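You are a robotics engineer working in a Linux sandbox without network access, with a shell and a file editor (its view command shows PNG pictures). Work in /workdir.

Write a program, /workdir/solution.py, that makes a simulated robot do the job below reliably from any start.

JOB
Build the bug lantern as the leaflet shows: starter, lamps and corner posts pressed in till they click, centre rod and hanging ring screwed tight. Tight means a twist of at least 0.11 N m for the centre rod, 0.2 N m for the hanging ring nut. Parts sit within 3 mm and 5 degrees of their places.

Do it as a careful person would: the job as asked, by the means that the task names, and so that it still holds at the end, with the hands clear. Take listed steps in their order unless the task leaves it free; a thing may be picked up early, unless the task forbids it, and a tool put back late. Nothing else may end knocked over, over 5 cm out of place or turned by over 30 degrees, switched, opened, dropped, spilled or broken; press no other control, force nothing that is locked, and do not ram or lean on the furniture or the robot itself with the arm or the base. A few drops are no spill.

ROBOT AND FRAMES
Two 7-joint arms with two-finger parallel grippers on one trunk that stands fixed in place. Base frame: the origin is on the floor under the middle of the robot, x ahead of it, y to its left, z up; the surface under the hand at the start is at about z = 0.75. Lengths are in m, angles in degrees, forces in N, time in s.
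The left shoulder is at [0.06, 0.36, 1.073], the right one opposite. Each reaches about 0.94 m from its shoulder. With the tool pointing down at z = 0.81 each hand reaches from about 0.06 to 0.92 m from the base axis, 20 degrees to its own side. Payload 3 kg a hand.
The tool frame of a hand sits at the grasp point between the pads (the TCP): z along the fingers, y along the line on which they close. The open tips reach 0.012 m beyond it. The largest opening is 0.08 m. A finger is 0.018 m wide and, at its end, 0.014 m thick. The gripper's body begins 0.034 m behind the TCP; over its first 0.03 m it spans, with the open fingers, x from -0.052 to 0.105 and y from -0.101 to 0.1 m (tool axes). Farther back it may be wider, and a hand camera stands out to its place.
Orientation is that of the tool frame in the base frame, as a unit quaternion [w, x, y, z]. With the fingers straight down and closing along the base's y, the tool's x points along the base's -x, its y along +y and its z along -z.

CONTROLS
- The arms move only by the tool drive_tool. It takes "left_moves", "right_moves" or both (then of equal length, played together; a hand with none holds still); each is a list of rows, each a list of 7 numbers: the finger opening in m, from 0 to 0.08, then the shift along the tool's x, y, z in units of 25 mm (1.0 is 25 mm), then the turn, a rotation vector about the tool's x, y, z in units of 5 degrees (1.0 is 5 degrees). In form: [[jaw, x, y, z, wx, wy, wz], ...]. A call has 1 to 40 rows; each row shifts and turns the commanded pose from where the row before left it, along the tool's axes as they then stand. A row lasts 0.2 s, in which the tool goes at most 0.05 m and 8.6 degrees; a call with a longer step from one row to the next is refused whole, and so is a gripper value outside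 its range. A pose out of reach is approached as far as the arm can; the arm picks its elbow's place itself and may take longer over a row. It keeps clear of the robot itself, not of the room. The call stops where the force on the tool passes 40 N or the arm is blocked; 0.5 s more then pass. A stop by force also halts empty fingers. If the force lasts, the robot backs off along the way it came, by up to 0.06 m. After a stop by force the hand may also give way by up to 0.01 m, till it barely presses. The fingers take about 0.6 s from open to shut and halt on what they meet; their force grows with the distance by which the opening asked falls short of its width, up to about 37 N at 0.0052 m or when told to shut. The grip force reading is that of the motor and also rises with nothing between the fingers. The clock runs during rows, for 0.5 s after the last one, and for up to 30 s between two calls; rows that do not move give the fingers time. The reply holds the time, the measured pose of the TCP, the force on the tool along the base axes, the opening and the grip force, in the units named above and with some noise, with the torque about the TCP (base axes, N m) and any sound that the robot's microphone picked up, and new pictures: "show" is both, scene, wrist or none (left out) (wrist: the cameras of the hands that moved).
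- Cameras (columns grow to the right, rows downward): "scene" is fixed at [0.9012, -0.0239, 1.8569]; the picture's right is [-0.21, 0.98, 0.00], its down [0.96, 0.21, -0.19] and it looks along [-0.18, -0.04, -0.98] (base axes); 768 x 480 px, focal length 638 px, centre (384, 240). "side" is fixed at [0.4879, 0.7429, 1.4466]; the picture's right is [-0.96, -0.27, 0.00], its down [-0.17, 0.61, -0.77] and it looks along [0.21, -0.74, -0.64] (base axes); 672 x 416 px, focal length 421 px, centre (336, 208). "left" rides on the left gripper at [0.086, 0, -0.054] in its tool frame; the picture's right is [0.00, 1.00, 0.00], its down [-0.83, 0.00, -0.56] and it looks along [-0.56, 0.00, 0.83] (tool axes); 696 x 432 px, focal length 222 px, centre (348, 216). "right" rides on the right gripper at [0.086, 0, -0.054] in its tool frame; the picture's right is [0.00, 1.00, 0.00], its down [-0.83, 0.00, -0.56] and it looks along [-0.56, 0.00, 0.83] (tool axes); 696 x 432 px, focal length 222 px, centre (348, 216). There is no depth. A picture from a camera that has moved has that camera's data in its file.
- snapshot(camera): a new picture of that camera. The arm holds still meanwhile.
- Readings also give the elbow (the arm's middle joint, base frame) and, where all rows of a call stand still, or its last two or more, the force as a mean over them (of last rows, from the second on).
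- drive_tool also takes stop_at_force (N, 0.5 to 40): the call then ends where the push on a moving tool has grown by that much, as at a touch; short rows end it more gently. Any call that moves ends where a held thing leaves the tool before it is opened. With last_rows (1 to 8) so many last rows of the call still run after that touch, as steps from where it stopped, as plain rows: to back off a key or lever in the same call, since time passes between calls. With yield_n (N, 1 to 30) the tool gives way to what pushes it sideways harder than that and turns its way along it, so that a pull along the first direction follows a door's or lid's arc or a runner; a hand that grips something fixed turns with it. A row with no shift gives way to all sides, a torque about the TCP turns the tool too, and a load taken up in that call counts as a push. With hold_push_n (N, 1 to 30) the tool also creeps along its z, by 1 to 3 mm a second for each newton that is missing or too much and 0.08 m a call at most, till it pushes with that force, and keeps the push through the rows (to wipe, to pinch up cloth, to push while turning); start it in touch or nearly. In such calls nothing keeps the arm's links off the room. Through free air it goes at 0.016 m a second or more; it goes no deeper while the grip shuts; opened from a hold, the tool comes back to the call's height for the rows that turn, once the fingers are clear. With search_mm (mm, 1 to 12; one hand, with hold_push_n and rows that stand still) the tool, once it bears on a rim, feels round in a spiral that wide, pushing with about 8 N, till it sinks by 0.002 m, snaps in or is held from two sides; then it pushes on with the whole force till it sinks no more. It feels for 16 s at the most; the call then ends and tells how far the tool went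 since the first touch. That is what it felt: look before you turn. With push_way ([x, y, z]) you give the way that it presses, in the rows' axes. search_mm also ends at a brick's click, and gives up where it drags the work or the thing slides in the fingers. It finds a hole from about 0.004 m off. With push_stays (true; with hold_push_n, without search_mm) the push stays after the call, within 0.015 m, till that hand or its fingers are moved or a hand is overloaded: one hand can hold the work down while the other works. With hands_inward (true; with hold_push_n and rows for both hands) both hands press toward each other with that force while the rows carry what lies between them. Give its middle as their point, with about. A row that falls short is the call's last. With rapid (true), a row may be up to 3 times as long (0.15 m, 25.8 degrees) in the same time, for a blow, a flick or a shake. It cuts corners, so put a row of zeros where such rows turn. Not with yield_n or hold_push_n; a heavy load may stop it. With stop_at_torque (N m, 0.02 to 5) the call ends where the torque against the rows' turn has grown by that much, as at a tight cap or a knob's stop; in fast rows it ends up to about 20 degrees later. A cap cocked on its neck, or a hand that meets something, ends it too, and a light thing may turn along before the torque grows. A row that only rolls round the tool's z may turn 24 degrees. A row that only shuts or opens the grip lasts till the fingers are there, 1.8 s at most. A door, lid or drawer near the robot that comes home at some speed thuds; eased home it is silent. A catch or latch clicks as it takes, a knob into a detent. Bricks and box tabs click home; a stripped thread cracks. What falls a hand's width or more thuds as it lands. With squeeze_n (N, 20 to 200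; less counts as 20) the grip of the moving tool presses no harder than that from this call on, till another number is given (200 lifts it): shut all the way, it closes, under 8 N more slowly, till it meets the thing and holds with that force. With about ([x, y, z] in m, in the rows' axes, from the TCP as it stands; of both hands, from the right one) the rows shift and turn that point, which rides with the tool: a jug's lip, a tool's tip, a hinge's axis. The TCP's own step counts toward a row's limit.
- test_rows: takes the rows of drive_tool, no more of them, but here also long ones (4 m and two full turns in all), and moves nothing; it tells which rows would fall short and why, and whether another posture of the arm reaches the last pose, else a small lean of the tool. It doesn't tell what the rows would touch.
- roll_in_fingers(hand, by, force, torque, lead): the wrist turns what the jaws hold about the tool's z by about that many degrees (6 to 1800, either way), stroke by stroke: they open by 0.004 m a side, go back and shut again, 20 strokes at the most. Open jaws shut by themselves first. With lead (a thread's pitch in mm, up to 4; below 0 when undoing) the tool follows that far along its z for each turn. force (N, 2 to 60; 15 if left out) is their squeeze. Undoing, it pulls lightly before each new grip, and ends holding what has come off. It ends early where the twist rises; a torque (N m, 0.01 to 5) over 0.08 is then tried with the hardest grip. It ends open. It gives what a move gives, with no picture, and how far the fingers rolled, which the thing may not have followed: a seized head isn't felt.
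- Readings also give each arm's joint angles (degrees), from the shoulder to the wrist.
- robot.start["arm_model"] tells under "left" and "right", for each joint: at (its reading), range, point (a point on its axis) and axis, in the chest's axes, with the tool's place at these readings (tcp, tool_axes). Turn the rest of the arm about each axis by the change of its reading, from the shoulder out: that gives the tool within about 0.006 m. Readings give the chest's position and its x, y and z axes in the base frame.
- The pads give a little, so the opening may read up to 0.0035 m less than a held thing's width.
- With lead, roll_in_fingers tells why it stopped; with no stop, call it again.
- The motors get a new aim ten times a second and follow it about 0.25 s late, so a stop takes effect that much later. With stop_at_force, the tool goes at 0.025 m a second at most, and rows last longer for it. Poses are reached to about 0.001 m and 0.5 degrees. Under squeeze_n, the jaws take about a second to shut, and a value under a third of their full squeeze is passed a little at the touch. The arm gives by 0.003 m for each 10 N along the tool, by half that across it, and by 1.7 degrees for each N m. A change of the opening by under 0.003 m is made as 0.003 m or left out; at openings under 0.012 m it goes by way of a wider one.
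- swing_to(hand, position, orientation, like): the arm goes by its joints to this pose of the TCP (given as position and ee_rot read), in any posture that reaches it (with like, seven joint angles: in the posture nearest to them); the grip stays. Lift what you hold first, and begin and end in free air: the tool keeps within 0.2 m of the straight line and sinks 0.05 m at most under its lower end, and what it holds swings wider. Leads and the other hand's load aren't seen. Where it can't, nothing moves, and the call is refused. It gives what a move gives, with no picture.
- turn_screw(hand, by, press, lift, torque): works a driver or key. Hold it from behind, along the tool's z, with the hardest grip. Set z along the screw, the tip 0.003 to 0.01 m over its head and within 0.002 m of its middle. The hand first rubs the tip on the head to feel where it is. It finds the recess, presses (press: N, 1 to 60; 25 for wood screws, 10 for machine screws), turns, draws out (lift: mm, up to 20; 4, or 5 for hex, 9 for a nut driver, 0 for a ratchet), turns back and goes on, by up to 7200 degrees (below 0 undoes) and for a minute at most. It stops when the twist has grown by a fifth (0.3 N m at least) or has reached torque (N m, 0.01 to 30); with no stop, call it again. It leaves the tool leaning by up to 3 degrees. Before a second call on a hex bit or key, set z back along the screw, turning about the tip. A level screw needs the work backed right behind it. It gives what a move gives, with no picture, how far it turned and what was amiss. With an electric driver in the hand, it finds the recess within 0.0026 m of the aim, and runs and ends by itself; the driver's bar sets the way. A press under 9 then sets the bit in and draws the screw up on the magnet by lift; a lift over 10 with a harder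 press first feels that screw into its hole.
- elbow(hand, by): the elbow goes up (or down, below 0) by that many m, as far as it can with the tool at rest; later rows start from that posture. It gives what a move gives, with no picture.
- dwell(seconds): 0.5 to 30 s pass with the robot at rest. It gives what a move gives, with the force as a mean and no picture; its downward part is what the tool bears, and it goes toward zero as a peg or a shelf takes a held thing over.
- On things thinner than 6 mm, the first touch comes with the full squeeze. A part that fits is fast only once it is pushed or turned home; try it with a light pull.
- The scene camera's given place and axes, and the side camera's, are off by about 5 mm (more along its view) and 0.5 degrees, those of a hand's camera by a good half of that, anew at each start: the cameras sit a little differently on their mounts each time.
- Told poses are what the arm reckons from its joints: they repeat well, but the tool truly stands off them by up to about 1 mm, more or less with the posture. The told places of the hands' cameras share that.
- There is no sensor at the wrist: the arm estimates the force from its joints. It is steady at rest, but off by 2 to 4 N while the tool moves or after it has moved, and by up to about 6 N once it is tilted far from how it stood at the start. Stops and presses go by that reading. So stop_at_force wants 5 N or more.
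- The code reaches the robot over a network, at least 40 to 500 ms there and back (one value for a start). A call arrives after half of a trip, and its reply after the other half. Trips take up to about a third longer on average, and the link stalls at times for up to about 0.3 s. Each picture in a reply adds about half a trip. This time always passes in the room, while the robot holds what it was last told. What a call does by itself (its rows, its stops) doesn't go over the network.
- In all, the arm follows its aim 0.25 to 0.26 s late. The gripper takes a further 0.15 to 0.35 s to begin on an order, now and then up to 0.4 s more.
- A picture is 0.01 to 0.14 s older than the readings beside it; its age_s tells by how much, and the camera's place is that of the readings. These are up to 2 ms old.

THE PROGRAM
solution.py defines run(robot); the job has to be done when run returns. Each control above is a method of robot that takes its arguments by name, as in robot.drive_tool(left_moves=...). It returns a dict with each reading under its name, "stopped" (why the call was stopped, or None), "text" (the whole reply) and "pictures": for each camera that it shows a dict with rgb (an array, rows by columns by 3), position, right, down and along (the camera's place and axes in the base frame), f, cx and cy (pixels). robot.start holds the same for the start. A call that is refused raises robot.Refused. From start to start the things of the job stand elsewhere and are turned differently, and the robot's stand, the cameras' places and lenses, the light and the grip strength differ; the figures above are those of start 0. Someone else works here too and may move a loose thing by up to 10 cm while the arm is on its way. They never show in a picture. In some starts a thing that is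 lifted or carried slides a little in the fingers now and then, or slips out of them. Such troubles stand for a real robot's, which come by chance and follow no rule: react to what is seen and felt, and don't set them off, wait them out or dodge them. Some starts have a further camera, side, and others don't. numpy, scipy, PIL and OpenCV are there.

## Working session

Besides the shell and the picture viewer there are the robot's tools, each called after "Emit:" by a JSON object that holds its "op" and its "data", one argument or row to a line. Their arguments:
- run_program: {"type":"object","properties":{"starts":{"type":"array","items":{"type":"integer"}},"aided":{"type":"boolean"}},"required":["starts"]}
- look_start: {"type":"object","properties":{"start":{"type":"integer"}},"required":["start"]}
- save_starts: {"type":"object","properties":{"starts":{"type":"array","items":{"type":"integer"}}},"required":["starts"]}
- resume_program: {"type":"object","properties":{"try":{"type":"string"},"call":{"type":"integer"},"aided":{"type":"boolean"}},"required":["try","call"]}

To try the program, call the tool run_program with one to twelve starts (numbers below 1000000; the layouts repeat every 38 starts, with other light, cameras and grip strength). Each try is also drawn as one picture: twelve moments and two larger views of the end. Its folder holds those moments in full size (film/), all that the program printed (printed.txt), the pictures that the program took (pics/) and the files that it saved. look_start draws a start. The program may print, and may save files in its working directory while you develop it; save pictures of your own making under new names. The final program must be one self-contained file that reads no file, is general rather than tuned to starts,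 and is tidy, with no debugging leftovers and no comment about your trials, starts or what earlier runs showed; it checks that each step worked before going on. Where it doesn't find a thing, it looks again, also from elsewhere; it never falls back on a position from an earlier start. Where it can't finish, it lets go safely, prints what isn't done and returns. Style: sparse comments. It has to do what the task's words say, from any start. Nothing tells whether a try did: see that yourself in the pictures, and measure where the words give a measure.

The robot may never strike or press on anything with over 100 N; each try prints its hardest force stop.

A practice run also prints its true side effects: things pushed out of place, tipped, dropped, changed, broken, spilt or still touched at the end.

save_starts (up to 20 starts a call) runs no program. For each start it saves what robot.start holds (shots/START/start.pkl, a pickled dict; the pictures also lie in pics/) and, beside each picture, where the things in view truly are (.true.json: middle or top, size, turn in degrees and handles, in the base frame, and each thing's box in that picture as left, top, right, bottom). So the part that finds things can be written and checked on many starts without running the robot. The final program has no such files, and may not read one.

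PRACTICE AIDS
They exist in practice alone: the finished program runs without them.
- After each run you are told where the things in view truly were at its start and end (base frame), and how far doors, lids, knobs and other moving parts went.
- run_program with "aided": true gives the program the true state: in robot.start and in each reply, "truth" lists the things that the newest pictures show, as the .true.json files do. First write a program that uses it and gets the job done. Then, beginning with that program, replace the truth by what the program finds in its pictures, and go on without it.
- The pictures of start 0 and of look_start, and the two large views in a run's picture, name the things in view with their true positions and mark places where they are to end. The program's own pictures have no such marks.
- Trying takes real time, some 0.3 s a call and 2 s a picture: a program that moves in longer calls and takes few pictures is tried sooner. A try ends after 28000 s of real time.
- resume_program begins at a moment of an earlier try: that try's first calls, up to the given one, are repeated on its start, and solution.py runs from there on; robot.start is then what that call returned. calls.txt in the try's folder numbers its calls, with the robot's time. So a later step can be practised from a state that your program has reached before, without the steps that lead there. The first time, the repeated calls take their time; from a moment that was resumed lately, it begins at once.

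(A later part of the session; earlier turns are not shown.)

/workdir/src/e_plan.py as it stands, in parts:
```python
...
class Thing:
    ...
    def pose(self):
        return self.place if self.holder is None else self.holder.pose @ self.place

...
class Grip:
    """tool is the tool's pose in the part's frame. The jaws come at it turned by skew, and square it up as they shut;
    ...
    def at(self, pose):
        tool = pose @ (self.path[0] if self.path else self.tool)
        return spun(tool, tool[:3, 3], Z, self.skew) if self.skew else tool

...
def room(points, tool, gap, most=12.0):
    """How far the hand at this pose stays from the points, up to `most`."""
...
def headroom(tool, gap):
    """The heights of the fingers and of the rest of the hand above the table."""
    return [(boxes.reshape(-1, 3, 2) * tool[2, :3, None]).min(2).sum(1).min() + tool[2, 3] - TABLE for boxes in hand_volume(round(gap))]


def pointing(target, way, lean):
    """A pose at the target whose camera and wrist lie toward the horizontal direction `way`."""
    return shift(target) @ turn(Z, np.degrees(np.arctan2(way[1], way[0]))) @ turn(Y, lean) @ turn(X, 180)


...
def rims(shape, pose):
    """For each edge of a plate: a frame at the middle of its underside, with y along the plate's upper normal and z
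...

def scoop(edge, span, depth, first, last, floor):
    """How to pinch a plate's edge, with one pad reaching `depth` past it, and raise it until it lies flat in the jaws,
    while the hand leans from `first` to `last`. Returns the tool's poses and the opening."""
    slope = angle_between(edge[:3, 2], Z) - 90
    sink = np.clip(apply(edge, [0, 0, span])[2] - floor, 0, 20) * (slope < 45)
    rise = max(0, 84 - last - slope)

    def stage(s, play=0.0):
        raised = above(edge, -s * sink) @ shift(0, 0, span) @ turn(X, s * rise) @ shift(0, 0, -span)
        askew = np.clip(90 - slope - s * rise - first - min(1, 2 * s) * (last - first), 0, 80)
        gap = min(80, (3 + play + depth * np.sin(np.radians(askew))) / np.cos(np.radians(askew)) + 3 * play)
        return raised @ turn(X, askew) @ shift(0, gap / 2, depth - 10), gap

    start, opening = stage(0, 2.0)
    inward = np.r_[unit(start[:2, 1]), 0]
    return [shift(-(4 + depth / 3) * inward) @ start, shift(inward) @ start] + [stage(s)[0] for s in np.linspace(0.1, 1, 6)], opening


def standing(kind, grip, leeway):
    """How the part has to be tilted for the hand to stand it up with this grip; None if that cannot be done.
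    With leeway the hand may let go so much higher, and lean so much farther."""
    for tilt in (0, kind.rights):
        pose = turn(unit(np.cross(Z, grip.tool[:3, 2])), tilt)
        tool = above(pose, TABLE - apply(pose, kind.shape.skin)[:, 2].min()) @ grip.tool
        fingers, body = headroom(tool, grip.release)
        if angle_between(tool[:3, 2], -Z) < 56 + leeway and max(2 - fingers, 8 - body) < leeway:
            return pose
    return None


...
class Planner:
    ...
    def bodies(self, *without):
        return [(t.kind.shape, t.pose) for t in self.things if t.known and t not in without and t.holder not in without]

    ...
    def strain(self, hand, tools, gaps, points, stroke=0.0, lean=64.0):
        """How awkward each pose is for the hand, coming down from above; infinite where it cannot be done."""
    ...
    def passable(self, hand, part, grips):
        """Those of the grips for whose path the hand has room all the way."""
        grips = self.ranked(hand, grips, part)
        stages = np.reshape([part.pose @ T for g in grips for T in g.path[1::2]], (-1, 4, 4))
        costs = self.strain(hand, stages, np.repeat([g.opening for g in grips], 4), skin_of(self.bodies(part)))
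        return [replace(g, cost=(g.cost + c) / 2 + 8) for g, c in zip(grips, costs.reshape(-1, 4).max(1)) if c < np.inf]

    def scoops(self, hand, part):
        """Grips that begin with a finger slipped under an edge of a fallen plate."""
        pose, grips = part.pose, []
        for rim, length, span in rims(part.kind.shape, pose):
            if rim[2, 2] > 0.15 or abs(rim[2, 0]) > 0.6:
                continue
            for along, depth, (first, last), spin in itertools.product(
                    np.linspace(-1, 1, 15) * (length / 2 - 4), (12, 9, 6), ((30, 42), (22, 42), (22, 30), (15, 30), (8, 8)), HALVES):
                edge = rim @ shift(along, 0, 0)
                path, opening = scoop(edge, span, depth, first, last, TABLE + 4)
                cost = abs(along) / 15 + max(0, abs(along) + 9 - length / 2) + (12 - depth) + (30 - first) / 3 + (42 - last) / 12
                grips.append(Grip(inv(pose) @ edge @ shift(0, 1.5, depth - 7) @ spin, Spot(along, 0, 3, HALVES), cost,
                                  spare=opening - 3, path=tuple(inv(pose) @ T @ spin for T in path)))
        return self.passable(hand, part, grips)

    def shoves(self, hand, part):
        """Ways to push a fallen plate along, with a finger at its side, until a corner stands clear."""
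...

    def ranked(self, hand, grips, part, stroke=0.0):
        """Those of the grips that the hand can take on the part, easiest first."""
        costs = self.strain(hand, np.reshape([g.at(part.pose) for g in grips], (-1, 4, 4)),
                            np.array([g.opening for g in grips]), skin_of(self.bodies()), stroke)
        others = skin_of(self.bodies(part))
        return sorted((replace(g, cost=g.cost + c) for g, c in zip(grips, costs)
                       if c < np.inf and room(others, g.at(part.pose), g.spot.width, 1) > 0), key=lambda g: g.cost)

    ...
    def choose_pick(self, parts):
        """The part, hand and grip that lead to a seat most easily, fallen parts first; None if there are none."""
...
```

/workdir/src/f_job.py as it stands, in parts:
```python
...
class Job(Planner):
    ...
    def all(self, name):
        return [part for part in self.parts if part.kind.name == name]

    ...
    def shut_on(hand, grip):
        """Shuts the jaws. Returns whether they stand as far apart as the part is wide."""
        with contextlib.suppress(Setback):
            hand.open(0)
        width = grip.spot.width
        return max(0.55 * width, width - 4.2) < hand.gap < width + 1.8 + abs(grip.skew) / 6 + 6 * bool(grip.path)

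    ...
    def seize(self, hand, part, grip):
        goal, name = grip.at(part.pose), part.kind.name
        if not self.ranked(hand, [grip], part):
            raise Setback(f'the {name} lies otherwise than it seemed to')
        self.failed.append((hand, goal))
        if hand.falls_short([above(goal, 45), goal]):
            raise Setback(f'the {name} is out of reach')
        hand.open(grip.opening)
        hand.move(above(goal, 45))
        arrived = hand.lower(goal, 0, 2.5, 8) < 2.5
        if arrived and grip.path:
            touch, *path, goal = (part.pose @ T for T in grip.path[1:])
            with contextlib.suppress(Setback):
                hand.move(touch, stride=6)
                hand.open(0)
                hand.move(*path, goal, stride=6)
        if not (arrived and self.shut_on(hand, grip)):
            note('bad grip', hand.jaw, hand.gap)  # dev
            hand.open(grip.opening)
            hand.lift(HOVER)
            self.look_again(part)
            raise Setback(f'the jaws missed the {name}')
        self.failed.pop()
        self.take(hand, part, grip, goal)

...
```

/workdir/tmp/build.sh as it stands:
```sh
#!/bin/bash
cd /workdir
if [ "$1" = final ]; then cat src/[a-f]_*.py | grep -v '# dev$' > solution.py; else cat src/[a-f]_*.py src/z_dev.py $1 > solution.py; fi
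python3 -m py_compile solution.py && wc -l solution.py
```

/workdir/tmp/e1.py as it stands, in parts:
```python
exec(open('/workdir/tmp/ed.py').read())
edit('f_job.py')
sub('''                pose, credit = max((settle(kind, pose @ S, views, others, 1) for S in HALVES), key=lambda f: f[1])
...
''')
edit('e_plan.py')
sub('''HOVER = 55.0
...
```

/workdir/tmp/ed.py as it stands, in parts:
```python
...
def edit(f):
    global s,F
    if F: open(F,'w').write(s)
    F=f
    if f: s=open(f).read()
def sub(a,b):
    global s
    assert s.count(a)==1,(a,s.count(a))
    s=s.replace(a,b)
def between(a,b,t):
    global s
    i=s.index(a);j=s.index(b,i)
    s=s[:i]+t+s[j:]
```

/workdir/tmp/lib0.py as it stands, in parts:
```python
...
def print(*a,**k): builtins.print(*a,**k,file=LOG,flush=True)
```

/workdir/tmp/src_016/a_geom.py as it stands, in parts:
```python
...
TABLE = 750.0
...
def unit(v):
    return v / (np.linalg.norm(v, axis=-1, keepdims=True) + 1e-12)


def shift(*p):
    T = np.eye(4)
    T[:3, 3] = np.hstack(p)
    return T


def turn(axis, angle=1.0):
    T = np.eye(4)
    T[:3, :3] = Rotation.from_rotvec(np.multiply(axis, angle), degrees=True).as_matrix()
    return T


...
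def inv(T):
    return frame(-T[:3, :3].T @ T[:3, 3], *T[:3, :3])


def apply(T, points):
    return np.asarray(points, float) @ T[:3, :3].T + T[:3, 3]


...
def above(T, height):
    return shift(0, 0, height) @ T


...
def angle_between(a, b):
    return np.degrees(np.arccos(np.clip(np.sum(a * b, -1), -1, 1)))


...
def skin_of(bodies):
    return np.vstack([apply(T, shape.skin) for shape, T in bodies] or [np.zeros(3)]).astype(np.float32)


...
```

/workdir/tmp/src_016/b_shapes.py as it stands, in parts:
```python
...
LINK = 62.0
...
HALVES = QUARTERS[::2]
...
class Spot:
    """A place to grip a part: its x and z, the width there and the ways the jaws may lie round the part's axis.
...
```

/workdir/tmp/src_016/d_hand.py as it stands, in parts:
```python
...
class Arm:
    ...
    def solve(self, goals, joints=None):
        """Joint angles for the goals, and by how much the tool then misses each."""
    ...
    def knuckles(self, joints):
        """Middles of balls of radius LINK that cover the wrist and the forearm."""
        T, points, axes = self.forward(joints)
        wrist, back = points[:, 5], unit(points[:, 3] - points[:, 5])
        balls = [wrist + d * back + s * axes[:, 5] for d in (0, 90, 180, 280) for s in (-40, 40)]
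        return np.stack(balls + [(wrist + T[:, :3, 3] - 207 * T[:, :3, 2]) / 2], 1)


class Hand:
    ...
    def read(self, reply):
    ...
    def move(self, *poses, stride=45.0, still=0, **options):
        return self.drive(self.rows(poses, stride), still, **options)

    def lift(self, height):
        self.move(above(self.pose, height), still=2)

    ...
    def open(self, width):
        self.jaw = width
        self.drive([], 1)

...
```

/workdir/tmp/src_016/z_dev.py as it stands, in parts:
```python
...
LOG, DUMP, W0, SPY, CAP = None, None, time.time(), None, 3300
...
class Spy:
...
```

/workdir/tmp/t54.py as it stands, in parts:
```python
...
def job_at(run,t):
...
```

View /workdir/tmp/a.jpg

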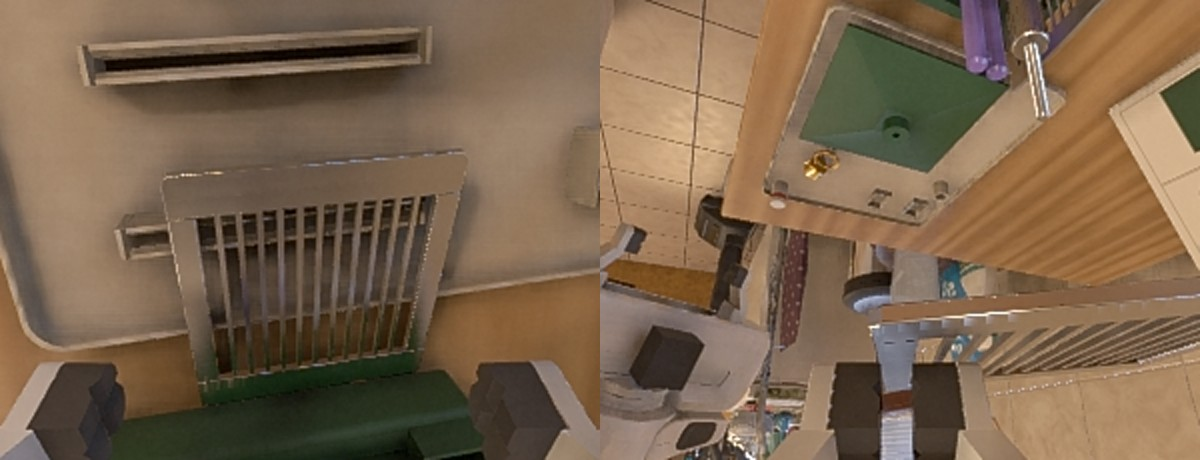

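```bash
cd /workdir; cat > tmp/exp1.py <<'E'
def run(robot):
    global LOG, DUMP, SPY
    LOG = open('log.txt', 'w')
    SPY = Spy(robot)
    hand = Hand(SPY, 'left')
    truth = robot.start['truth']
    for name in ('wire grid', 'guard panel'):
        t = min((t for t in truth if t['name'] == name), key=lambda t: t['centre'][1] * (1 if name == 'wire grid' else -1))
        c = 1000 * np.array(t['centre'])
        top = c[2] + 500 * t['size'][2]
        hand.jaw = 14
        hand.move(pointing([c[0], c[1], top + 60], -X, 0), still=2)
        for dx, depth in ((0, 2), (0, 26), (5, 26), (0, 20)):
            hand.move(pointing([c[0] + dx, c[1], top - depth], -X, 0), still=1)
            hand.open(0)
            print(name, t['size'], dx, depth, hand.gap, hand.force)
            hand.open(14)
        hand.lift(90)
E
tmp/build.sh /workdir/tmp/exp1.py
```

```text
2398 solution.py
```

Emit:
{"op": "run_program", "data": {
  "starts": [2],
  "aided": true
}}

```text
start 2: the program ran to its end; ended at 37 s after 28 calls; force stops 0; side effects: none; picture: runs/018_start2/film.png
truly, at the start (base frame, m): bug lantern base middle [0.732, 0.065, 0.773], turned -91.0 degrees; guard panel middle [0.668, 0.458, 0.806], turned 0.0 degrees; guard panel middle [0.668, 0.408, 0.806], turned 0.0 degrees; guard panel middle [0.668, 0.358, 0.806], turned 0.0 degrees; guard panel middle [0.668, 0.308, 0.806], turned 0.0 degrees; wire grid middle [0.668, 0.254, 0.804], turned 0.0 degrees; wire grid middle [0.668, 0.204, 0.804], turned 0.0 degrees; lantern roof middle [0.678, -0.172, 0.772], turned 0.0 degrees; corner post middle [0.795, 0.21, 0.814], turned 0.0 degrees; corner post middle [0.795, 0.29, 0.814], turned 0.0 degrees; corner post middle [0.795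, 0.37, 0.814], turned 0.0 degrees; corner post middle [0.795, 0.45, 0.814], turned 0.0 degrees; violet lamp middle [0.902, -0.394, 0.758], turned 48.0 degrees; violet lamp middle [0.916, -0.192, 0.758], turned 70.0 degrees; lamp starter middle [0.612, -0.365, 0.771], turned 0.0 degrees; centre rod middle [0.797, -0.286, 0.834], turned 0.0 degrees
truly, at the end (base frame, m): bug lantern base middle [0.732, 0.065, 0.773], turned -91.0 degrees; guard panel middle [0.668, 0.458, 0.806], turned 0.0 degrees; guard panel middle [0.668, 0.408, 0.806], turned 0.0 degrees; guard panel middle [0.668, 0.358, 0.806], turned 0.0 degrees; guard panel middle [0.668, 0.308, 0.806], turned 0.0 degrees; wire grid middle [0.668, 0.254, 0.804], turned 0.0 degrees; wire grid middle [0.668, 0.201, 0.804], turned 0.0 degrees; lantern roof middle [0.678, -0.172, 0.772], turned 0.0 degrees; corner post middle [0.795, 0.21, 0.814], turned 0.0 degrees; corner post middle [0.795, 0.29, 0.814], turned 0.0 degrees; corner post middle [0.795, 0.37, 0.814], turned 0.0 degrees; corner post middle [0.795, 0.45, 0.814], turned 0.0 degrees; violet lamp middle [0.902, -0.394, 0.758], turned 48.0 degrees; violet lamp middle [0.916, -0.192, 0.758], turned 70.0 degrees; lamp starter middle [0.612, -0.365, 0.771], turned 0.0 degrees; centre rod middle [0.797, -0.286, 0.834], turned 0.0 degrees
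wire grid [0.09, 0.003, 0.1] 0 2 2.2 [ 0.5 -0.1 -0.1]
wire grid [0.09, 0.003, 0.1] 0 26 1.5 [ 0.3 -1.8  0.3]
wire grid [0.09, 0.003, 0.1] 5 26 1.5 [-0.6 -0.9  0.2]
wire grid [0.09, 0.003, 0.1] 0 20 1.5 [ 0.  -0.1  0.1]
guard panel [0.12, 0.003, 0.104] 0 2 2.6 [-0.2 -0.4  0.5]
guard panel [0.12, 0.003, 0.104] 0 26 3.0 [ 0.2 -0.6  0.2]
guard panel [0.12, 0.003, 0.104] 5 26 3.0 [-0.3  0.  -0.5]
guard panel [0.12, 0.003, 0.104] 0 20 3.0 [ 0.1  0.1 -1. ]
```

```bash
cd /workdir/src; python3 - <<'E'
exec(open('/workdir/tmp/ed.py').read())
edit('e_plan.py')
between('def scoop(edge','def standing(','''def scoop(edge, span, depth, first, last, wide):
    """How to raise a plate's edge on one pad, that reaches `depth` past it, until the plate lies flat on the pad, while
    the hand leans from `first` to `last`. Returns the tool's poses and the first opening."""
    slope = angle_between(edge[:3, 2], Z) - 90
    sink = np.clip(apply(edge, [0, 0, span])[2] - TABLE - 4, 0, 20) * (slope < 45)
    rise, askew = max(0, 82 - last - slope), np.radians(np.clip(90 - slope - first, 0, 80))
    opening, poses = 80 if wide else min(80, max(18, (8 + depth * np.sin(askew)) / np.cos(askew))), []
    for s, gap in zip((0, 0.25, 0.6, 1, 1, 1, 1), closing(opening)):
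        raised = above(edge, -s * sink) @ shift(0, 0, span) @ turn(X, s * rise) @ shift(0, 0, -span)
        lean = first + min(1, 2 * s) * (last - first)
        poses.append(raised @ turn(X, max(0, 90 - slope - s * rise - lean)) @ shift(0, gap / 2, depth - 10))
    inward = np.r_[unit(poses[0][:2, 1]), 0]
    return [shift(-(4 + depth * np.sin(np.radians(first))) * inward) @ poses[0]] + [shift(3 * inward) @ T for T in poses], opening


def closing(opening):
    return np.interp(range(7), [3, 6], [opening, 13])


''')
between("            for along, depth, (first, last), spin in itertools.product(","        return self.passable(hand, part, grips)\n\n    def shoves",'''            slope = angle_between(rim[:3, 2], Z) - 90
            for (first, last), wide in itertools.product(((45, 45), (40, 45), (35, 42), (30, 42), (22, 30), (8, 8)), (False, True)):
                slippery = max(0, 44 - first - 0.65 * slope)
                for along, depth in itertools.product(np.linspace(-1, 1, 15) * (length / 2 - 4), (12, 9, 7, 5)):
                    edge, spot = rim @ shift(along, 0, 0), Spot(along, 0, 3, HALVES)
                    if slippery < 15 and edge[2, 3] > TABLE + 9 + depth:
                        path, opening = scoop(edge, span, depth, first, last, wide)
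                        cost = abs(along) / 15 + max(0, abs(along) + 9 - length / 2) + 12 - depth + 2 * slippery + wide
                        grips += [Grip(inv(pose) @ edge @ shift(0, 1.5, depth - 10) @ spin, spot, cost, spare=opening - 3,
                                       path=tuple(inv(pose) @ T @ spin for T in path)) for spin in HALVES]
''')
sub('''    def ranked(self, hand, grips, part, stroke=0.0):
        """Those of the grips that the hand can take on the part, easiest first."""
        costs = self.strain(hand, np.reshape([g.at(part.pose) for g in grips], (-1, 4, 4)),
''','''    def ranked(self, hand, grips, part, stroke=0.0, lift=0.0):
        """Those of the grips that the hand can take on the part, easiest first."""
        costs = self.strain(hand, np.reshape([g.at(above(part.pose, lift)) for g in grips], (-1, 4, 4)),
''')
edit('f_job.py')
between("            touch, *path, goal = (part.pose","        if not (arrived and self.shut_on",'''            for hand.jaw, stage in zip(closing(grip.opening), grip.path[1:]):
                goal = part.pose @ stage
                hand.move(goal, stride=6)
''')
sub("if not self.ranked(hand, [grip], part):","if not any(self.ranked(hand, [grip], part, lift=lift) for lift in (0, 2)):")
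sub(" + 6 * bool(grip.path)"," + 1.5 * bool(grip.path)")
edit(None)
E
cd ../tmp; cat t102.py | head -60; cat > t112.py <<'E'
exec(open('t54.py').read().split("if __name__")[0])
exec(open('/workdir/src/z_dev.py').read().split('def log_pick')[0].split('def grip_text')[1].join(['def grip_text','']))
import time
for run,t,name in (('016_start2',750,'wire grid'),('016_start2',1445,'guard panel'),('016_start2',1752,'guard panel'),('016_start16',405,'wire grid'),('016_start16',622,'wire grid'),('016_start16',1215,'guard panel'),('016_start33',1280,'guard panel'),('016_start25',1950,'guard panel'),('016_start7',713,'wire grid'),('016_start7',1575,'guard panel'),('016_start12',560,'wire grid'),('016_start12',850,'guard panel')):
    R,i,J=job_at(run,t)
    for p in J.all(name):
        if p.holder is None:
            p.fallen=True
            for q in J.parts: q.done=q.holder is J.base
            t0=time.time(); way=J.choose_pick([p])
            print(run,t,name,apply(p.pose,p.kind.shape.middle),100*p.pose[:3,2],'%.0fs'%(time.time()-t0),end=' ')
            if way:
                _,h,g=way; T=g.at(p.pose); print(h.name,g.tool[:3,3],'lean %.0f'%angle_between(T[:3,2],-Z),100*T[:3,2],'open %.0f'%g.opening,'cost %.0f'%g.cost,g.drag and np.round(g.drag))
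            else: print(None)
E
OMP_NUM_THREADS=1 python3 t112.py
```

```text
__name__='x'
exec(open('/workdir/tmp/t54.py').read())
exec(open('/workdir/src/z_dev.py').read());LOG=open(os.devnull,'w')
def topple(J,part,slot,dx,dy,way,yaw):
    w,_,h=part.kind.shape.high.max(0)-part.kind.shape.middle
    F=slot@shift(dx,dy,0)@turn(Z,yaw);P=apply(inv(F),skin_of(J.bodies(part)));P=P[(abs(P[:,0])<w)&(abs(P[:,1])<2*h+5)];P[:,1]*=way
    best=None
    for tilt in np.arange(3,110,1.):
        s,c=np.sin(np.radians(tilt)),np.cos(np.radians(tilt))
        Q=P[(P[:,1]>-2.4)&(P[:,1]<2*h*s+1.5)]
        low=Q[Q[:,2]<50];tall=Q[Q[:,2]>=50]
        z=max(np.max(low[:,2]-np.maximum(low[:,1],0)*c/s+1.5*s,initial=0),-4-2*h*c+1.5)
        if len(tall) and (tall[:,2]>z+(tall[:,1]-2)*c/s).any(): break
        cog=z+h*c
        if best and cog>best[0]+.3: break
        if not best or cog<best[0]: best=cog,z,tilt
    return F@shift(0,0,best[1])@turn(X,-way*best[2]),best
def plan(J,part):
    t0=time.process_time()
    try: p,h,g=J.choose_pick([part])
    except Setback as e: return 'NO WAY'
    T=g.at(part.pose);s='%s %s cost %.0f lean %.0f open %.0f at %s'%(h.name[0],'drag' if g.drag else 'plain' if not g.path else 'scoop',g.cost,angle_between(T[:3,2],-Z),g.opening,g.tool[:3,3])
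    if g.drag: return s+' %s %.0fs'%(np.round(g.drag),time.process_time()-t0)
    h.pose=part.pose@(g.path[-1] if g.path else g.tool);J.take(h,part,g,h.pose)
    if J.placings(h,part,[h.grip],J.base)[0]: s+=' direct'
    elif J.meeting(h): s+=' meeting'
    elif J.placings(h,part,[h.grip],J.rack)[0]: s+=' rack'
    else: s+=' STUCK'
    return s+' %.0fs'%(time.process_time()-t0)
def scenes(run):
    R=Run(run);out=[];last=None
    for r,nx in zip(R.rec,R.rec[1:]):
        for j,((n,T,h),(n2,T2,h2)) in enumerate(zip(r['state'],nx['state'])):
            if n in('wire grid','guard panel') and h=='rack' and h2 in('left','right'): out.append((r['t'],j))
    return out
if sys.argv[1:]:
  rng=np.random.default_rng(int(sys.argv[1]))
  for run in sys.argv[2:]:
    for t,j in scenes(run):
      for way in(1,-1):
        R,i,J=job_at(run,t);J.middle=(J.rack.pose[1,3]+J.tray.pose[1,3])/2;p=J.things[j];slot=p.pose
        dy=rng.choice([0,7*way,-7*way,15*way]);T,b=topple(J,p,slot,rng.uniform(-8,8),dy,way,rng.normal()*2)
        p.put(T);p.fallen=True
        print(run[-4:],p.kind.name[-5:],'slot %4.0f way %2d dy %3d foot %2.0f tilt %3.0f'%((inv(J.rack.pose)@slot)[1,3],way,dy,b[1],b[2]),plan(J,p),flush=True)
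016_start2 750 wire grid [679. 177. 767.] [ -2. -96. -27.] 10s None
016_start2 1445 guard panel [671. 415. 931.] [ -1.  -0. 100.] 8s left [-37.   0. 100.] lean 1 [   1.    0. -100.] open 33 cost 5 None
016_start2 1752 guard panel [663. 489. 766.] [ -3.  97. -26.] 9s left [ 0. -0. -1.] lean 35 [ -1.  57. -82.] open 80 cost 37 None
016_start16 405 wire grid [684. 304. 773.] [ -0. -98.  20.] 13s None
016_start16 622 wire grid [697. 305. 772.] [  1. -94.  33.] 11s None
016_start16 1215 guard panel [667. 354. 921.] [  3.   2. 100.] 9s left [ 37.   0. 100.] lean 2 [  -3.   -2. -100.] open 33 cost 5 None
016_start33 1280 guard panel [663. 244. 772.] [  -0. -100.   -0.] 11s right [-63.  -0.  93.] lean 40 [ 64.  -0. -77.] open 80 cost 42 None
016_start25 1950 guard panel [667. 541. 766.] [ -1.  97. -26.] 10s left [-0. -0. -3.] lean 35 [ -1.  57. -82.] open 80 cost 38 None
016_start7 713 wire grid [675. 281. 810.] [-1. 61. 79.] 8s left [ 0.  0. 98.] lean 8 [  1. -14. -99.] open 80 cost 37 None
016_start7 1575 guard panel [659. 383. 814.] [ 1. 55. 84.] 7s left [-40.  -0. 107.] lean 22 [ -1. -37. -93.] open 80 cost 20 None
016_start12 560 wire grid [669. 254. 925.] [ -2.  -6. 100.] 18s left [16.  0. 96.] lean 29 [-48.   3. -88.] open 33 cost 11 None
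016_start12 850 guard panel [667. 384. 804.] [-0. 34. 94.] 18s left [74. -9. 83.] lean 0 [   0.    0. -100.] open 14 cost 66 [38.  0.  0.]
016_start12 850 guard panel [722.  99. 972.] [  1.   0. 100.] 11s left [ 37.   0. 100.] lean 0 [  -1.   -0. -100.] open 33 cost 5 None
```

```bash
cd /workdir/tmp; cat > t113.py <<'E'
exec(open('t54.py').read().split("if __name__")[0])
np.set_printoptions(precision=1)
run,t,name=sys.argv[1],float(sys.argv[2]),sys.argv[3]
R,i,J=job_at(run,t)
p=[p for p in J.all(name) if p.holder is None][0]; p.fallen=True
print(J.rack.pose[:3,3],p.pose[:3,3])
pts=skin_of(J.bodies(p));allp=skin_of(J.bodies())
h=J.hands[0]
for rim,length,span in rims(p.kind.shape,p.pose):
    print('RIM',rim[:3,3],100*rim[:3,2])
    if rim[2,2]>0.15: continue
    for first,last in ((45,45),(40,45),(35,42),(30,42)):
      for along in np.linspace(-1,1,5)*(length/2-4):
        edge=rim@shift(along,0,0)
        if edge[2,3]<TABLE+16: continue
        path,op=scoop(edge,span,7,first,last,True)
        out=[]
        for spin in HALVES:
            P=np.array([T@spin for T in path])[[0,1,3,5,7]]
            q,miss=h.arm.solve(P)
            balls=h.arm.knuckles(q); links=np.minimum(cKDTree(pts).query(balls)[0],balls[...,2]-TABLE).min(1)-LINK
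            out.append('miss %s links %.0f room %s'%(miss.round(),links.min(),np.round([room(pts,T,80) for T in P])))
        print(first,'%3.0f'%along,'head',np.round(headroom(path[0],80)),*out)
E
OMP_NUM_THREADS=1 python3 t113.py 016_start33 1280 'guard panel' | cut -c1-200 | head -50
```

```text
[705.5 326.8 748.7] [663.3 296.  771.6]
RIM [603.1 244.2 770.1] [100.   -0.4  -0. ]
45 -48 head [ 4. -1.] miss [34. 31. 19. 13. 22.] links 80 room [1. 2. 9. 9. 9.] miss [35. 32. 20. 14. 23.] links 70 room [-11. -12. -12. -12. -12.]
45 -24 head [ 4. -1.] miss [41. 37. 25. 19. 28.] links 85 room [ 1.  2. 12. 12. 12.] miss [41. 37. 25. 19. 28.] links 80 room [-11. -16. -17. -16. -16.]
45   0 head [ 4. -1.] miss [47. 43. 30. 24. 34.] links 99 room [ 1.  2. 12. 12. 12.] miss [46. 43. 30. 24. 33.] links 94 room [-4. -4. -4. -4. -4.]
45  24 head [ 4. -1.] miss [51. 48. 34. 28. 38.] links 110 room [ 1.  2. 12. 12. 12.] miss [51. 47. 34. 28. 37.] links 106 room [ 1.  2. 12. 12. 12.]
45  48 head [ 4. -1.] miss [55. 51. 38. 31. 41.] links 116 room [ 1. -1. 12. 12. 12.] miss [54. 51. 38. 31. 41.] links 114 room [ 1. -1. 12. 12. 12.]
40 -48 head [5. 5.] miss [14. 11. 19. 13. 22.] links 77 room [2. 3. 9. 9. 9.] miss [15. 12. 20. 14. 23.] links 74 room [-12. -12. -12. -12. -12.]
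40 -24 head [5. 5.] miss [20. 17. 25. 19. 28.] links 88 room [ 2.  3. 12. 12. 12.] miss [20. 17. 25. 19. 28.] links 86 room [-16. -16. -17. -16. -16.]
40   0 head [5. 5.] miss [25. 22. 30. 24. 34.] links 102 room [ 2.  3. 12. 12. 12.] miss [25. 21. 30. 24. 33.] links 100 room [-4. -4. -4. -4. -4.]
40  24 head [5. 5.] miss [29. 26. 34. 28. 38.] links 107 room [ 2.  3. 12. 12. 12.] miss [29. 25. 34. 28. 37.] links 104 room [ 2.  3. 12. 12. 12.]
40  48 head [5. 5.] miss [32. 29. 38. 31. 41.] links 112 room [ 1. -1. 12. 12. 12.] miss [33. 29. 38. 31. 41.] links 112 room [ 1. -1. 12. 12. 12.]
35 -48 head [ 5. 11.] miss [0. 0. 5. 0. 7.] links 79 room [3. 3. 9. 9. 9.] miss [0. 0. 6. 0. 8.] links 73 room [-12. -12. -12. -12. -12.]
35 -24 head [ 5. 11.] miss [ 0.  0. 11.  4. 13.] links 94 room [ 3.  4. 12. 12. 12.] miss [ 0.  0. 11.  4. 13.] links 88 room [-17. -17. -17. -15. -17.]
35   0 head [ 5. 11.] miss [ 3.  0. 15.  8. 18.] links 98 room [ 3.  4. 12. 12. 12.] miss [ 3.  0. 15.  8. 17.] links 98 room [-4. -4. -4. -4. -4.]
35  24 head [ 5. 11.] miss [ 6.  3. 19. 11. 22.] links 100 room [ 3.  4. 12. 12. 12.] miss [ 6.  3. 19. 12. 21.] links 100 room [ 3.  4. 12. 12. 12.]
35  48 head [ 5. 11.] miss [ 9.  5. 22. 14. 25.] links 103 room [ 0. -1. 12. 12. 12.] miss [ 9.  5. 22. 14. 24.] links 103 room [ 0. -1. 12. 12. 12.]
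30 -48 head [ 6. 18.] miss [0. 0. 5. 0. 7.] links 71 room [3. 3. 9. 9. 9.] miss [0. 0. 6. 0. 8.] links 65 room [-12. -12. -12. -12. -12.]
30 -24 head [ 6. 18.] miss [ 0.  0. 11.  4. 13.] links 87 room [ 4.  3. 12. 12. 12.] miss [ 0.  0. 11.  4. 13.] links 82 room [-17. -16. -17. -15. -17.]
30   0 head [ 6. 18.] miss [ 0.  0. 15.  8. 18.] links 104 room [ 4.  3. 12. 12. 12.] miss [ 0.  0. 15.  8. 17.] links 100 room [-4. -4. -4. -4. -4.]
30  24 head [ 6. 18.] miss [ 0.  0. 19. 11. 22.] links 112 room [ 4.  3. 12. 12. 12.] miss [ 0.  0. 19. 12. 21.] links 112 room [ 4.  3. 12. 12. 12.]
30  48 head [ 6. 18.] miss [ 0.  0. 22. 14. 25.] links 112 room [ 1. -1. 12. 12. 12.] miss [ 0.  0. 22. 14. 24.] links 112 room [ 1. -1. 12. 12. 12.]
RIM [723.1 243.8 770.1] [-100.     0.4    0. ]
45 -48 head [ 4. -1.] miss [14.  5.  0.  0.  2.] links 115 room [-9. -8. 12. 12.  9.] miss [14.  5.  0.  0.  3.] links 115 room [-9. -8. 12. 12.  9.]
45 -24 head [ 4. -1.] miss [16.  6.  0.  0.  4.] links 101 room [-9. -9. 12. 12.  9.] miss [16.  7.  0.  0.  4.] links 101 room [-9. -9. 12. 12.  9.]
45   0 head [ 4. -1.] miss [18.  9.  0.  0.  7.] links 88 room [-2. -5. -2. -2. -2.] miss [18.  9.  0.  0.  7.] links 88 room [-2. -5. 12. 12.  9.]
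45  24 head [ 4. -1.] miss [21. 12.  3.  0. 10.] links 77 room [ -9. -17. -16. -17. -17.] miss [21. 12.  3.  0. 10.] links 77 room [-9. -9. 12. 12.  9.]
45  48 head [ 4. -1.] miss [24. 15.  6.  0. 13.] links 66 room [ -9. -15. -15. -17. -15.] miss [25. 15.  6.  0. 13.] links 66 room [-9. -9. 11. 11.  9.]
40 -48 head [5. 5.] miss [0. 0. 0. 0. 2.] links 113 room [-9. -8. 12. 12.  9.] miss [0. 0. 0. 0. 3.] links 113 room [-9. -8. 12. 12.  9.]
40 -24 head [5. 5.] miss [0. 0. 0. 0. 4.] links 98 room [-9. -9. 12. 12.  9.] miss [0. 0. 0. 0. 4.] links 98 room [-9. -9. 12. 12.  9.]
40   0 head [5. 5.] miss [1. 0. 0. 0. 7.] links 85 room [-1. -2. -2. -2. -2.] miss [1. 0. 0. 0. 7.] links 85 room [ 1. -1. 12. 12.  9.]
40  24 head [5. 5.] miss [ 4.  0.  3.  0. 10.] links 74 room [-13. -16. -16. -17. -17.] miss [ 4.  0.  3.  0. 10.] links 74 room [-9. -9. 12. 12.  9.]
40  48 head [5. 5.] miss [ 7.  0.  6.  0. 13.] links 64 room [-13. -15. -15. -17. -15.] miss [ 7.  0.  6.  0. 13.] links 64 room [-9. -9. 11. 11.  9.]
35 -48 head [ 5. 11.] miss [0. 0. 0. 0. 0.] links 113 room [-5. -4. 12. 12. 12.] miss [0. 0. 0. 0. 0.] links 113 room [-5. -4. 12. 12. 12.]
35 -24 head [ 5. 11.] miss [0. 0. 0. 0. 0.] links 98 room [-5. -4. 12. 12. 12.] miss [0. 0. 0. 0. 0.] links 98 room [-5. -4. 12. 12. 12.]
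35   0 head [ 5. 11.] miss [0. 0. 0. 0. 0.] links 85 room [-2. -2. -2. -2. -2.] miss [0. 0. 0. 0. 0.] links 85 room [ 1.  1. 12. 12. 12.]
35  24 head [ 5. 11.] miss [0. 0. 0. 0. 0.] links 74 room [-16. -17. -17. -15. -17.] miss [0. 0. 0. 0. 0.] links 74 room [-5. -4. 12. 12. 12.]
35  48 head [ 5. 11.] miss [0. 0. 0. 0. 1.] links 61 room [-15. -16. -15. -14. -15.] miss [0. 0. 0. 0. 1.] links 61 room [-5. -7. 11. 11. 11.]
30 -48 head [ 6. 18.] miss [0. 0. 0. 0. 0.] links 113 room [-0. -1. 12. 12. 12.] miss [0. 0. 0. 0. 0.] links 113 room [-0. -1. 12. 12. 12.]
30 -24 head [ 6. 18.] miss [0. 0. 0. 0. 0.] links 98 room [-0. -0. 12. 12. 12.] miss [0. 0. 0. 0. 0.] links 98 room [-0. -0. 12. 12. 12.]
30   0 head [ 6. 18.] miss [0. 0. 0. 0. 0.] links 85 room [-2. -2. -2. -2. -2.] miss [0. 0. 0. 0. 0.] links 85 room [ 1.  1. 12. 12. 12.]
30  24 head [ 6. 18.] miss [0. 0. 0. 0. 0.] links 74 room [-17. -17. -17. -15. -17.] miss [0. 0. 0. 0. 0.] links 74 room [-1.  0. 12. 12. 12.]
30  48 head [ 6. 18.] miss [0. 0. 0. 0. 1.] links 60 room [-15. -14. -15. -14. -15.] miss [0. 0. 0. 0. 1.] links 60 room [-7. -6. 11. 11. 11.]
RIM [663.3 296.  770.1] [  -0.4 -100.    -0. ]
45 -56 head [ 4. -1.] miss [0. 0. 0. 0. 0.] links 130 room [-6. -9.  8. 12.  6.] miss [0. 0. 0. 0. 0.] links 140 room [-6. -9.  8. 12.  6.]
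45 -28 head [ 4. -1.] miss [0. 0. 0. 0. 0.] links 120 room [-6. -9.  9. 12.  6.] miss [0. 0. 0. 0. 0.] links 138 room [-6. -9.  9. 12.  6.]
45   0 head [ 4. -1.] miss [0. 0. 0. 0. 0.] links 114 room [-6. -9.  9. 12.  6.] miss [0. 0. 0. 0. 0.] links 136 room [-6. -9.  9. 12.  6.]
45  28 head [ 4. -1.] miss [0. 0. 0. 0. 0.] links 111 room [-6. -9.  9. 12.  6.] miss [0. 0. 0. 0. 0.] links 131 room [-6. -9.  9. 12.  6.]
45  56 head [ 4. -1.] miss [0. 0. 0. 0. 0.] links 111 room [-7. -9.  8. 12.  6.] miss [0. 0. 0. 0. 0.] links 128 room [-7. -9.  8. 12.  6.]
40 -56 head [5. 5.] miss [0. 0. 0. 0. 0.] links 138 room [-6. -6.  8. 12.  6.] miss [0. 0. 0. 0. 0.] links 147 room [-6. -6.  8. 12.  6.]
```

```bash
cd /workdir/src; python3 - <<'E'
exec(open('/workdir/tmp/ed.py').read())
edit('e_plan.py')
sub("for (first, last), wide in itertools.product(((45, 45), (40, 45), (35, 42), (30, 42), (22, 30), (8, 8)), (False, True)):\n                slippery = max(0, 44 - first - 0.65 * slope)",
    "for lean, wide in itertools.product((45, 40, 36, 33, 30, 22, 8), (False, True)):\n                slippery = max(0, 44 - lean - 0.65 * slope)")
sub("scoop(edge, span, depth, first, last, wide)\n                        cost","scoop(edge, span, depth, lean, wide)\n                        cost")
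between('def scoop(edge','def closing(','''def scoop(edge, span, depth, lean, wide):
    """How a leaning hand raises a plate's edge on one pad, that reaches `depth` past it, until the plate lies flat on
    that pad. Returns the tool's poses and the first opening."""
    slope = angle_between(edge[:3, 2], Z) - 90
    sink = np.clip(apply(edge, [0, 0, span])[2] - TABLE - 4, 0, 20) * (slope < 45)
    askew, poses = np.clip(90 - slope - lean, 0, 80), []
    opening = 80 if wide else np.clip((8 + depth * np.sin(np.radians(askew))) / np.cos(np.radians(askew)), 18, 80)
    for s, gap in zip((0, 0.25, 0.6, 1, 1, 1, 1), closing(opening)):
        rise = s * max(0, askew - 8)
        raised = above(edge, -s * sink) @ shift(0, 0, span) @ turn(X, rise) @ shift(0, 0, -span)
        poses.append(raised @ turn(X, askew - rise) @ shift(0, gap / 2, depth - 10))
    inward = np.r_[unit(poses[0][:2, 1]), 0]
    return [shift(-(4 + depth * np.sin(np.radians(lean))) * inward) @ poses[0]] + [shift(3 * inward) @ T for T in poses], opening


''')
edit(None)
E
cd ../tmp; sed -i "s/scoop(edge,span,7,first,last,True)/scoop(edge,span,7,first,True)/; s/((45,45),(40,45),(35,42),(30,42))/((40,0),(33,0),(30,0))/; s/linspace(-1,1,5)/linspace(-1,1,9)/" t113.py
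sed -i "s/,('016_start2',1445,'guard panel')/,('016_start2',1462,'guard panel')/; s/('016_start16',1215/('016_start16',1227/; s/,('016_start12',560,'wire grid')//" t112.py
OMP_NUM_THREADS=1 python3 t112.py & OMP_NUM_THREADS=1 python3 t113.py 016_start2 750 'wire grid' | cut -c1-200 | head -50; wait
```

```text
[710.4 330.1 750.2] [680.4 224.8 779.8]
RIM [724.5 176.3 764.4] [-100.     1.5    1.4]
40 -46 head [9. 6.] miss [15.  7.  1.  0. 10.] links 54 room [-27. -28. -27. -24. -26.] miss [15.  7.  1.  0. 10.] links 54 room [-27. -28. -27. -24. -26.]
40 -34 head [6. 3.] miss [17.  9.  3.  0. 12.] links 54 room [-27. -27. -18. -15. -18.] miss [17.  9.  3.  0. 12.] links 54 room [-27. -27. -18. -15. -18.]
40 -23 head [3. 0.] miss [20. 11.  6.  1. 14.] links 55 room [-20. -21. -11.  -7. -10.] miss [20. 11.  6.  1. 14.] links 55 room [-20. -19. -11.  -7. -10.]
40 -12 head [ 0. -3.] miss [22. 14.  8.  4. 17.] links 57 room [-15. -23.  -6.  -3.  -3.] miss [22. 14.  8.  4. 17.] links 57 room [-11.  -9.  -1.   1.  -2.]
33 -46 head [10. 15.] miss [0. 0. 0. 0. 0.] links 60 room [-28. -28. -25. -18. -22.] miss [0. 0. 0. 0. 0.] links 60 room [-28. -28. -25. -18. -22.]
33 -34 head [ 7. 12.] miss [0. 0. 0. 0. 0.] links 59 room [-26. -25. -15. -11. -14.] miss [0. 0. 0. 0. 0.] links 59 room [-26. -25. -15. -11. -14.]
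33 -23 head [4. 9.] miss [0. 0. 0. 0. 0.] links 57 room [-17. -20.  -7.  -3.  -5.] miss [0. 0. 0. 0. 0.] links 58 room [-17. -16.  -7.  -3.  -5.]
33 -12 head [1. 6.] miss [0. 0. 0. 0. 0.] links 49 room [-18. -23.   1.  -4.   2.] miss [0. 0. 0. 0. 0.] links 50 room [-9. -8.  1.  5.  2.]
30 -46 head [11. 19.] miss [0. 0. 0. 0. 0.] links 63 room [-28. -28. -23. -15. -21.] miss [0. 0. 0. 0. 0.] links 63 room [-28. -28. -23. -15. -21.]
30 -34 head [ 8. 16.] miss [0. 0. 0. 0. 0.] links 60 room [-25. -24. -15.  -9. -13.] miss [0. 0. 0. 0. 0.] links 60 room [-25. -24. -15.  -8. -13.]
30 -23 head [ 4. 13.] miss [0. 0. 0. 0. 0.] links 51 room [-17. -18.  -6. -10.  -4.] miss [0. 0. 0. 0. 0.] links 52 room [-17. -15.  -6.  -0.  -4.]
30 -12 head [1. 9.] miss [0. 0. 0. 0. 0.] links 42 room [-17. -20.  -0. -11.   4.] miss [0. 0. 0. 0. 0.] links 43 room [-8. -7.  2.  5.  4.]
RIM [634.5 177.7 765.7] [100.   -1.5  -1.4]
40  12 head [ 1. -1.] miss [0. 0. 0. 0. 0.] links 100 room [-2. -0. 11. 10.  9.] miss [0. 0. 0. 0. 0.] links 75 room [ -2.  -5. -10. -11.  -4.]
40  23 head [5. 2.] miss [0. 0. 0. 0. 0.] links 96 room [-6. -5. 11. 12.  7.] miss [0. 0. 0. 0. 0.] links 78 room [ -6.  -5. -12. -15.  -4.]
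40  34 head [8. 5.] miss [0. 0. 0. 0. 0.] links 94 room [-4. -6. 10. 12.  4.] miss [0. 0. 0. 0. 0.] links 81 room [ -4.  -6. -12. -16.  -3.]
40  46 head [11.  8.] miss [0. 0. 0. 0. 0.] links 92 room [-2. -2. 10. 12.  6.] miss [0. 0. 0. 0. 0.] links 84 room [  5.   2.  -7. -11.  -2.]
33  12 head [2. 7.] miss [0. 0. 0. 0. 0.] links 95 room [-2. -0. 11.  6. 10.] miss [0. 0. 0. 0. 0.] links 87 room [ -3. -12. -14. -16. -11.]
33  23 head [ 5. 10.] miss [0. 0. 0. 0. 0.] links 93 room [-6. -6. 12. 12. 12.] miss [0. 0. 0. 0. 0.] links 95 room [ -6. -12. -17. -16. -15.]
33  34 head [ 8. 13.] miss [0. 0. 0. 0. 0.] links 91 room [-4. -6. 12. 12. 12.] miss [0. 0. 0. 0. 0.] links 96 room [ -4.  -8. -17. -17. -14.]
33  46 head [11. 16.] miss [0. 0. 0. 0. 0.] links 89 room [-1. -1. 12. 12. 12.] miss [0. 0. 0. 0. 0.] links 93 room [  4.  -0. -11. -14.  -9.]
30  12 head [ 3. 11.] miss [0. 0. 0. 0. 0.] links 89 room [-2.  0. 10.  5. 10.] miss [0. 0. 0. 0. 0.] links 80 room [ -6. -15. -12. -14. -11.]
30  23 head [ 6. 14.] miss [0. 0. 0. 0. 0.] links 91 room [-6. -7. 12. 12. 12.] miss [0. 0. 0. 0. 0.] links 87 room [ -6. -15. -16. -17. -17.]
30  34 head [ 9. 17.] miss [0. 0. 0. 0. 0.] links 89 room [-4. -6. 12. 12. 12.] miss [0. 0. 0. 0. 0.] links 95 room [ -5.  -9. -16. -16. -17.]
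30  46 head [12. 20.] miss [0. 0. 0. 0. 0.] links 88 room [-1. -0. 12. 12. 12.] miss [0. 0. 0. 0. 0.] links 92 room [  3.  -1. -12. -16. -13.]
RIM [680.4 225.2 778.4] [ -1.8 -96.4 -26.6]
40 -41 head [13. 14.] miss [0. 0. 0. 0. 0.] links 56 room [-28. -24. -18. -16. -28.] miss [0. 0. 0. 0. 0.] links 62 room [-28. -24. -18. -16. -28.]
40 -31 head [13. 14.] miss [0. 0. 0. 0. 0.] links 53 room [-27. -24. -18. -16. -27.] miss [0. 0. 0. 0. 0.] links 61 room [-27. -24. -18. -16. -27.]
40 -20 head [13. 13.] miss [0. 0. 0. 0. 0.] links 49 room [-28. -24. -18. -16. -27.] miss [0. 0. 0. 0. 0.] links 61 room [-28. -24. -18. -16. -27.]
40 -10 head [13. 13.] miss [0. 0. 0. 0. 0.] links 46 room [-27. -24. -17. -16. -28.] miss [0. 0. 0. 0. 0.] links 58 room [-27. -24. -17. -16. -28.]
40   0 head [13. 13.] miss [0. 0. 0. 0. 0.] links 43 room [-26. -23. -17. -16. -26.] miss [0. 0. 0. 0. 0.] links 55 room [-26. -23. -17. -16. -26.]
40  10 head [13. 13.] miss [0. 0. 0. 0. 0.] links 42 room [-25. -23. -17. -16. -25.] miss [0. 0. 0. 0. 0.] links 52 room [-25. -23. -17. -16. -25.]
40  20 head [12. 13.] miss [0. 0. 0. 0. 0.] links 42 room [-24. -23. -17. -15. -24.] miss [0. 0. 0. 0. 0.] links 51 room [-24. -23. -17. -15. -24.]
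40  31 head [12. 13.] miss [0. 0. 0. 0. 0.] links 41 room [-25. -22. -17. -15. -25.] miss [0. 0. 0. 0. 0.] links 50 room [-25. -22. -17. -15. -25.]
40  41 head [12. 13.] miss [0. 0. 0. 0. 0.] links 41 room [-27. -23. -17. -15. -26.] miss [0. 0. 0. 0. 0.] links 49 room [-27. -23. -17. -15. -26.]
33 -41 head [14. 23.] miss [0. 0. 0. 0. 0.] links 65 room [-28. -21.  -9.   2. -20.] miss [0. 0. 0. 0. 0.] links 69 room [-28. -21.  -9.   2. -20.]
33 -31 head [14. 22.] miss [0. 0. 0. 0. 0.] links 64 room [-27. -21.  -9.   2. -20.] miss [0. 0. 0. 0. 0.] links 68 room [-27. -21.  -9.   2. -20.]
33 -20 head [14. 22.] miss [0. 0. 0. 0. 0.] links 60 room [-27. -21.  -9.   2. -20.] miss [0. 0. 0. 0. 0.] links 65 room [-27. -21.  -9.   2. -20.]
33 -10 head [14. 22.] miss [0. 0. 0. 0. 0.] links 57 room [-27. -21.  -9.   0. -20.] miss [0. 0. 0. 0. 0.] links 61 room [-27. -21.  -9.   2. -20.]
33   0 head [14. 22.] miss [0. 0. 0. 0. 0.] links 55 room [-26. -21.  -9.  -2. -20.] miss [0. 0. 0. 0. 0.] links 58 room [-26. -21.  -9.   2. -20.]
33  10 head [13. 22.] miss [0. 0. 0. 0. 0.] links 54 room [-25. -21.  -9.  -2. -20.] miss [0. 0. 0. 0. 0.] links 56 room [-25. -21.  -9.   2. -20.]
33  20 head [13. 22.] miss [0. 0. 0. 0. 0.] links 53 room [-24. -21.  -9.  -2. -20.] miss [0. 0. 0. 0. 0.] links 54 room [-24. -21.  -9.   2. -20.]
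33  31 head [13. 22.] miss [0. 0. 0. 0. 0.] links 53 room [-25. -21.  -9.  -2. -20.] miss [0. 0. 0. 0. 0.] links 53 room [-25. -21.  -9.   2. -20.]
33  41 head [13. 21.] miss [0. 0. 0. 0. 0.] links 52 room [-27. -21.  -9.  -2. -20.] miss [0. 0. 0. 0. 0.] links 52 room [-27. -21.  -9.   2. -20.]
30 -41 head [15. 26.] miss [0. 0. 0. 0. 0.] links 70 room [-26. -20.  -1.  12. -10.] miss [0. 0. 0. 0. 0.] links 72 room [-26. -20.  -1.  12. -10.]
30 -31 head [14. 26.] miss [0. 0. 0. 0. 0.] links 69 room [-26. -20.  -1.  12. -10.] miss [0. 0. 0. 0. 0.] links 71 room [-26. -20.  -1.  12. -10.]
30 -20 head [14. 26.] miss [0. 0. 0. 0. 0.] links 65 room [-26. -20.  -1.   8. -10.] miss [0. 0. 0. 0. 0.] links 67 room [-26. -20.  -1.  12. -10.]
30 -10 head [14. 26.] miss [0. 0. 0. 0. 0.] links 62 room [-26. -20.  -2.   1. -10.] miss [0. 0. 0. 0. 0.] links 63 room [-26. -20.  -1.  12. -10.]
016_start2 750 wire grid [679. 177. 767.] [ -2. -96. -27.] 11s None
016_start2 1462 guard panel [673. 486. 771.] [ -3.  96. -28.] 11s left [63. -0. 38.] lean 43 [ 65. -20. -73.] open 80 cost 40 None
016_start2 1752 guard panel [663. 489. 766.] [ -3.  97. -26.] 11s left [ 0. -0.  2.] lean 33 [ -1.  54. -84.] open 80 cost 37 None
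016_start16 405 wire grid [684. 304. 773.] [ -0. -98.  20.] 13s left [-43.   0.  76.] lean 35 [ 54. -17. -82.] open 80 cost 46 None
016_start16 622 wire grid [697. 305. 772.] [  1. -94.  33.] 14s left [-50.   0.  96.] lean 40 [ 59. -26. -76.] open 80 cost 51 None
016_start16 1227 guard panel [665. 298. 771.] [  -0. -100.    0.] 11s left [63.  0. 45.] lean 36 [-59.   0. -81.] open 80 cost 40 None
016_start33 1280 guard panel [663. 244. 772.] [  -0. -100.   -0.] 18s left [63.  0. 52.] lean 36 [-59.   0. -81.] open 80 cost 42 None
016_start25 1950 guard panel [667. 541. 766.] [ -1.  97. -26.] 9s left [-0. -0. -1.] lean 33 [ -1.  54. -84.] open 80 cost 38 None
016_start7 713 wire grid [675. 281. 810.] [-1. 61. 79.] 7s left [ 0.  0. 98.] lean 8 [  1. -14. -99.] open 80 cost 37 None
016_start7 1575 guard panel [659. 383. 814.] [ 1. 55. 84.] 7s left [-40.  -0. 107.] lean 30 [ -1. -50. -87.] open 80 cost 20 None
016_start12 850 guard panel [667. 384. 804.] [-0. 34. 94.] 18s left [74. -9. 83.] lean 0 [   0.    0. -100.] open 14 cost 66 [38.  0.  0.]
016_start12 850 guard panel [722.  99. 972.] [  1.   0. 100.] 12s left [ 37.   0. 100.] lean 0 [  -1.   -0. -100.] open 33 cost 5 None
```

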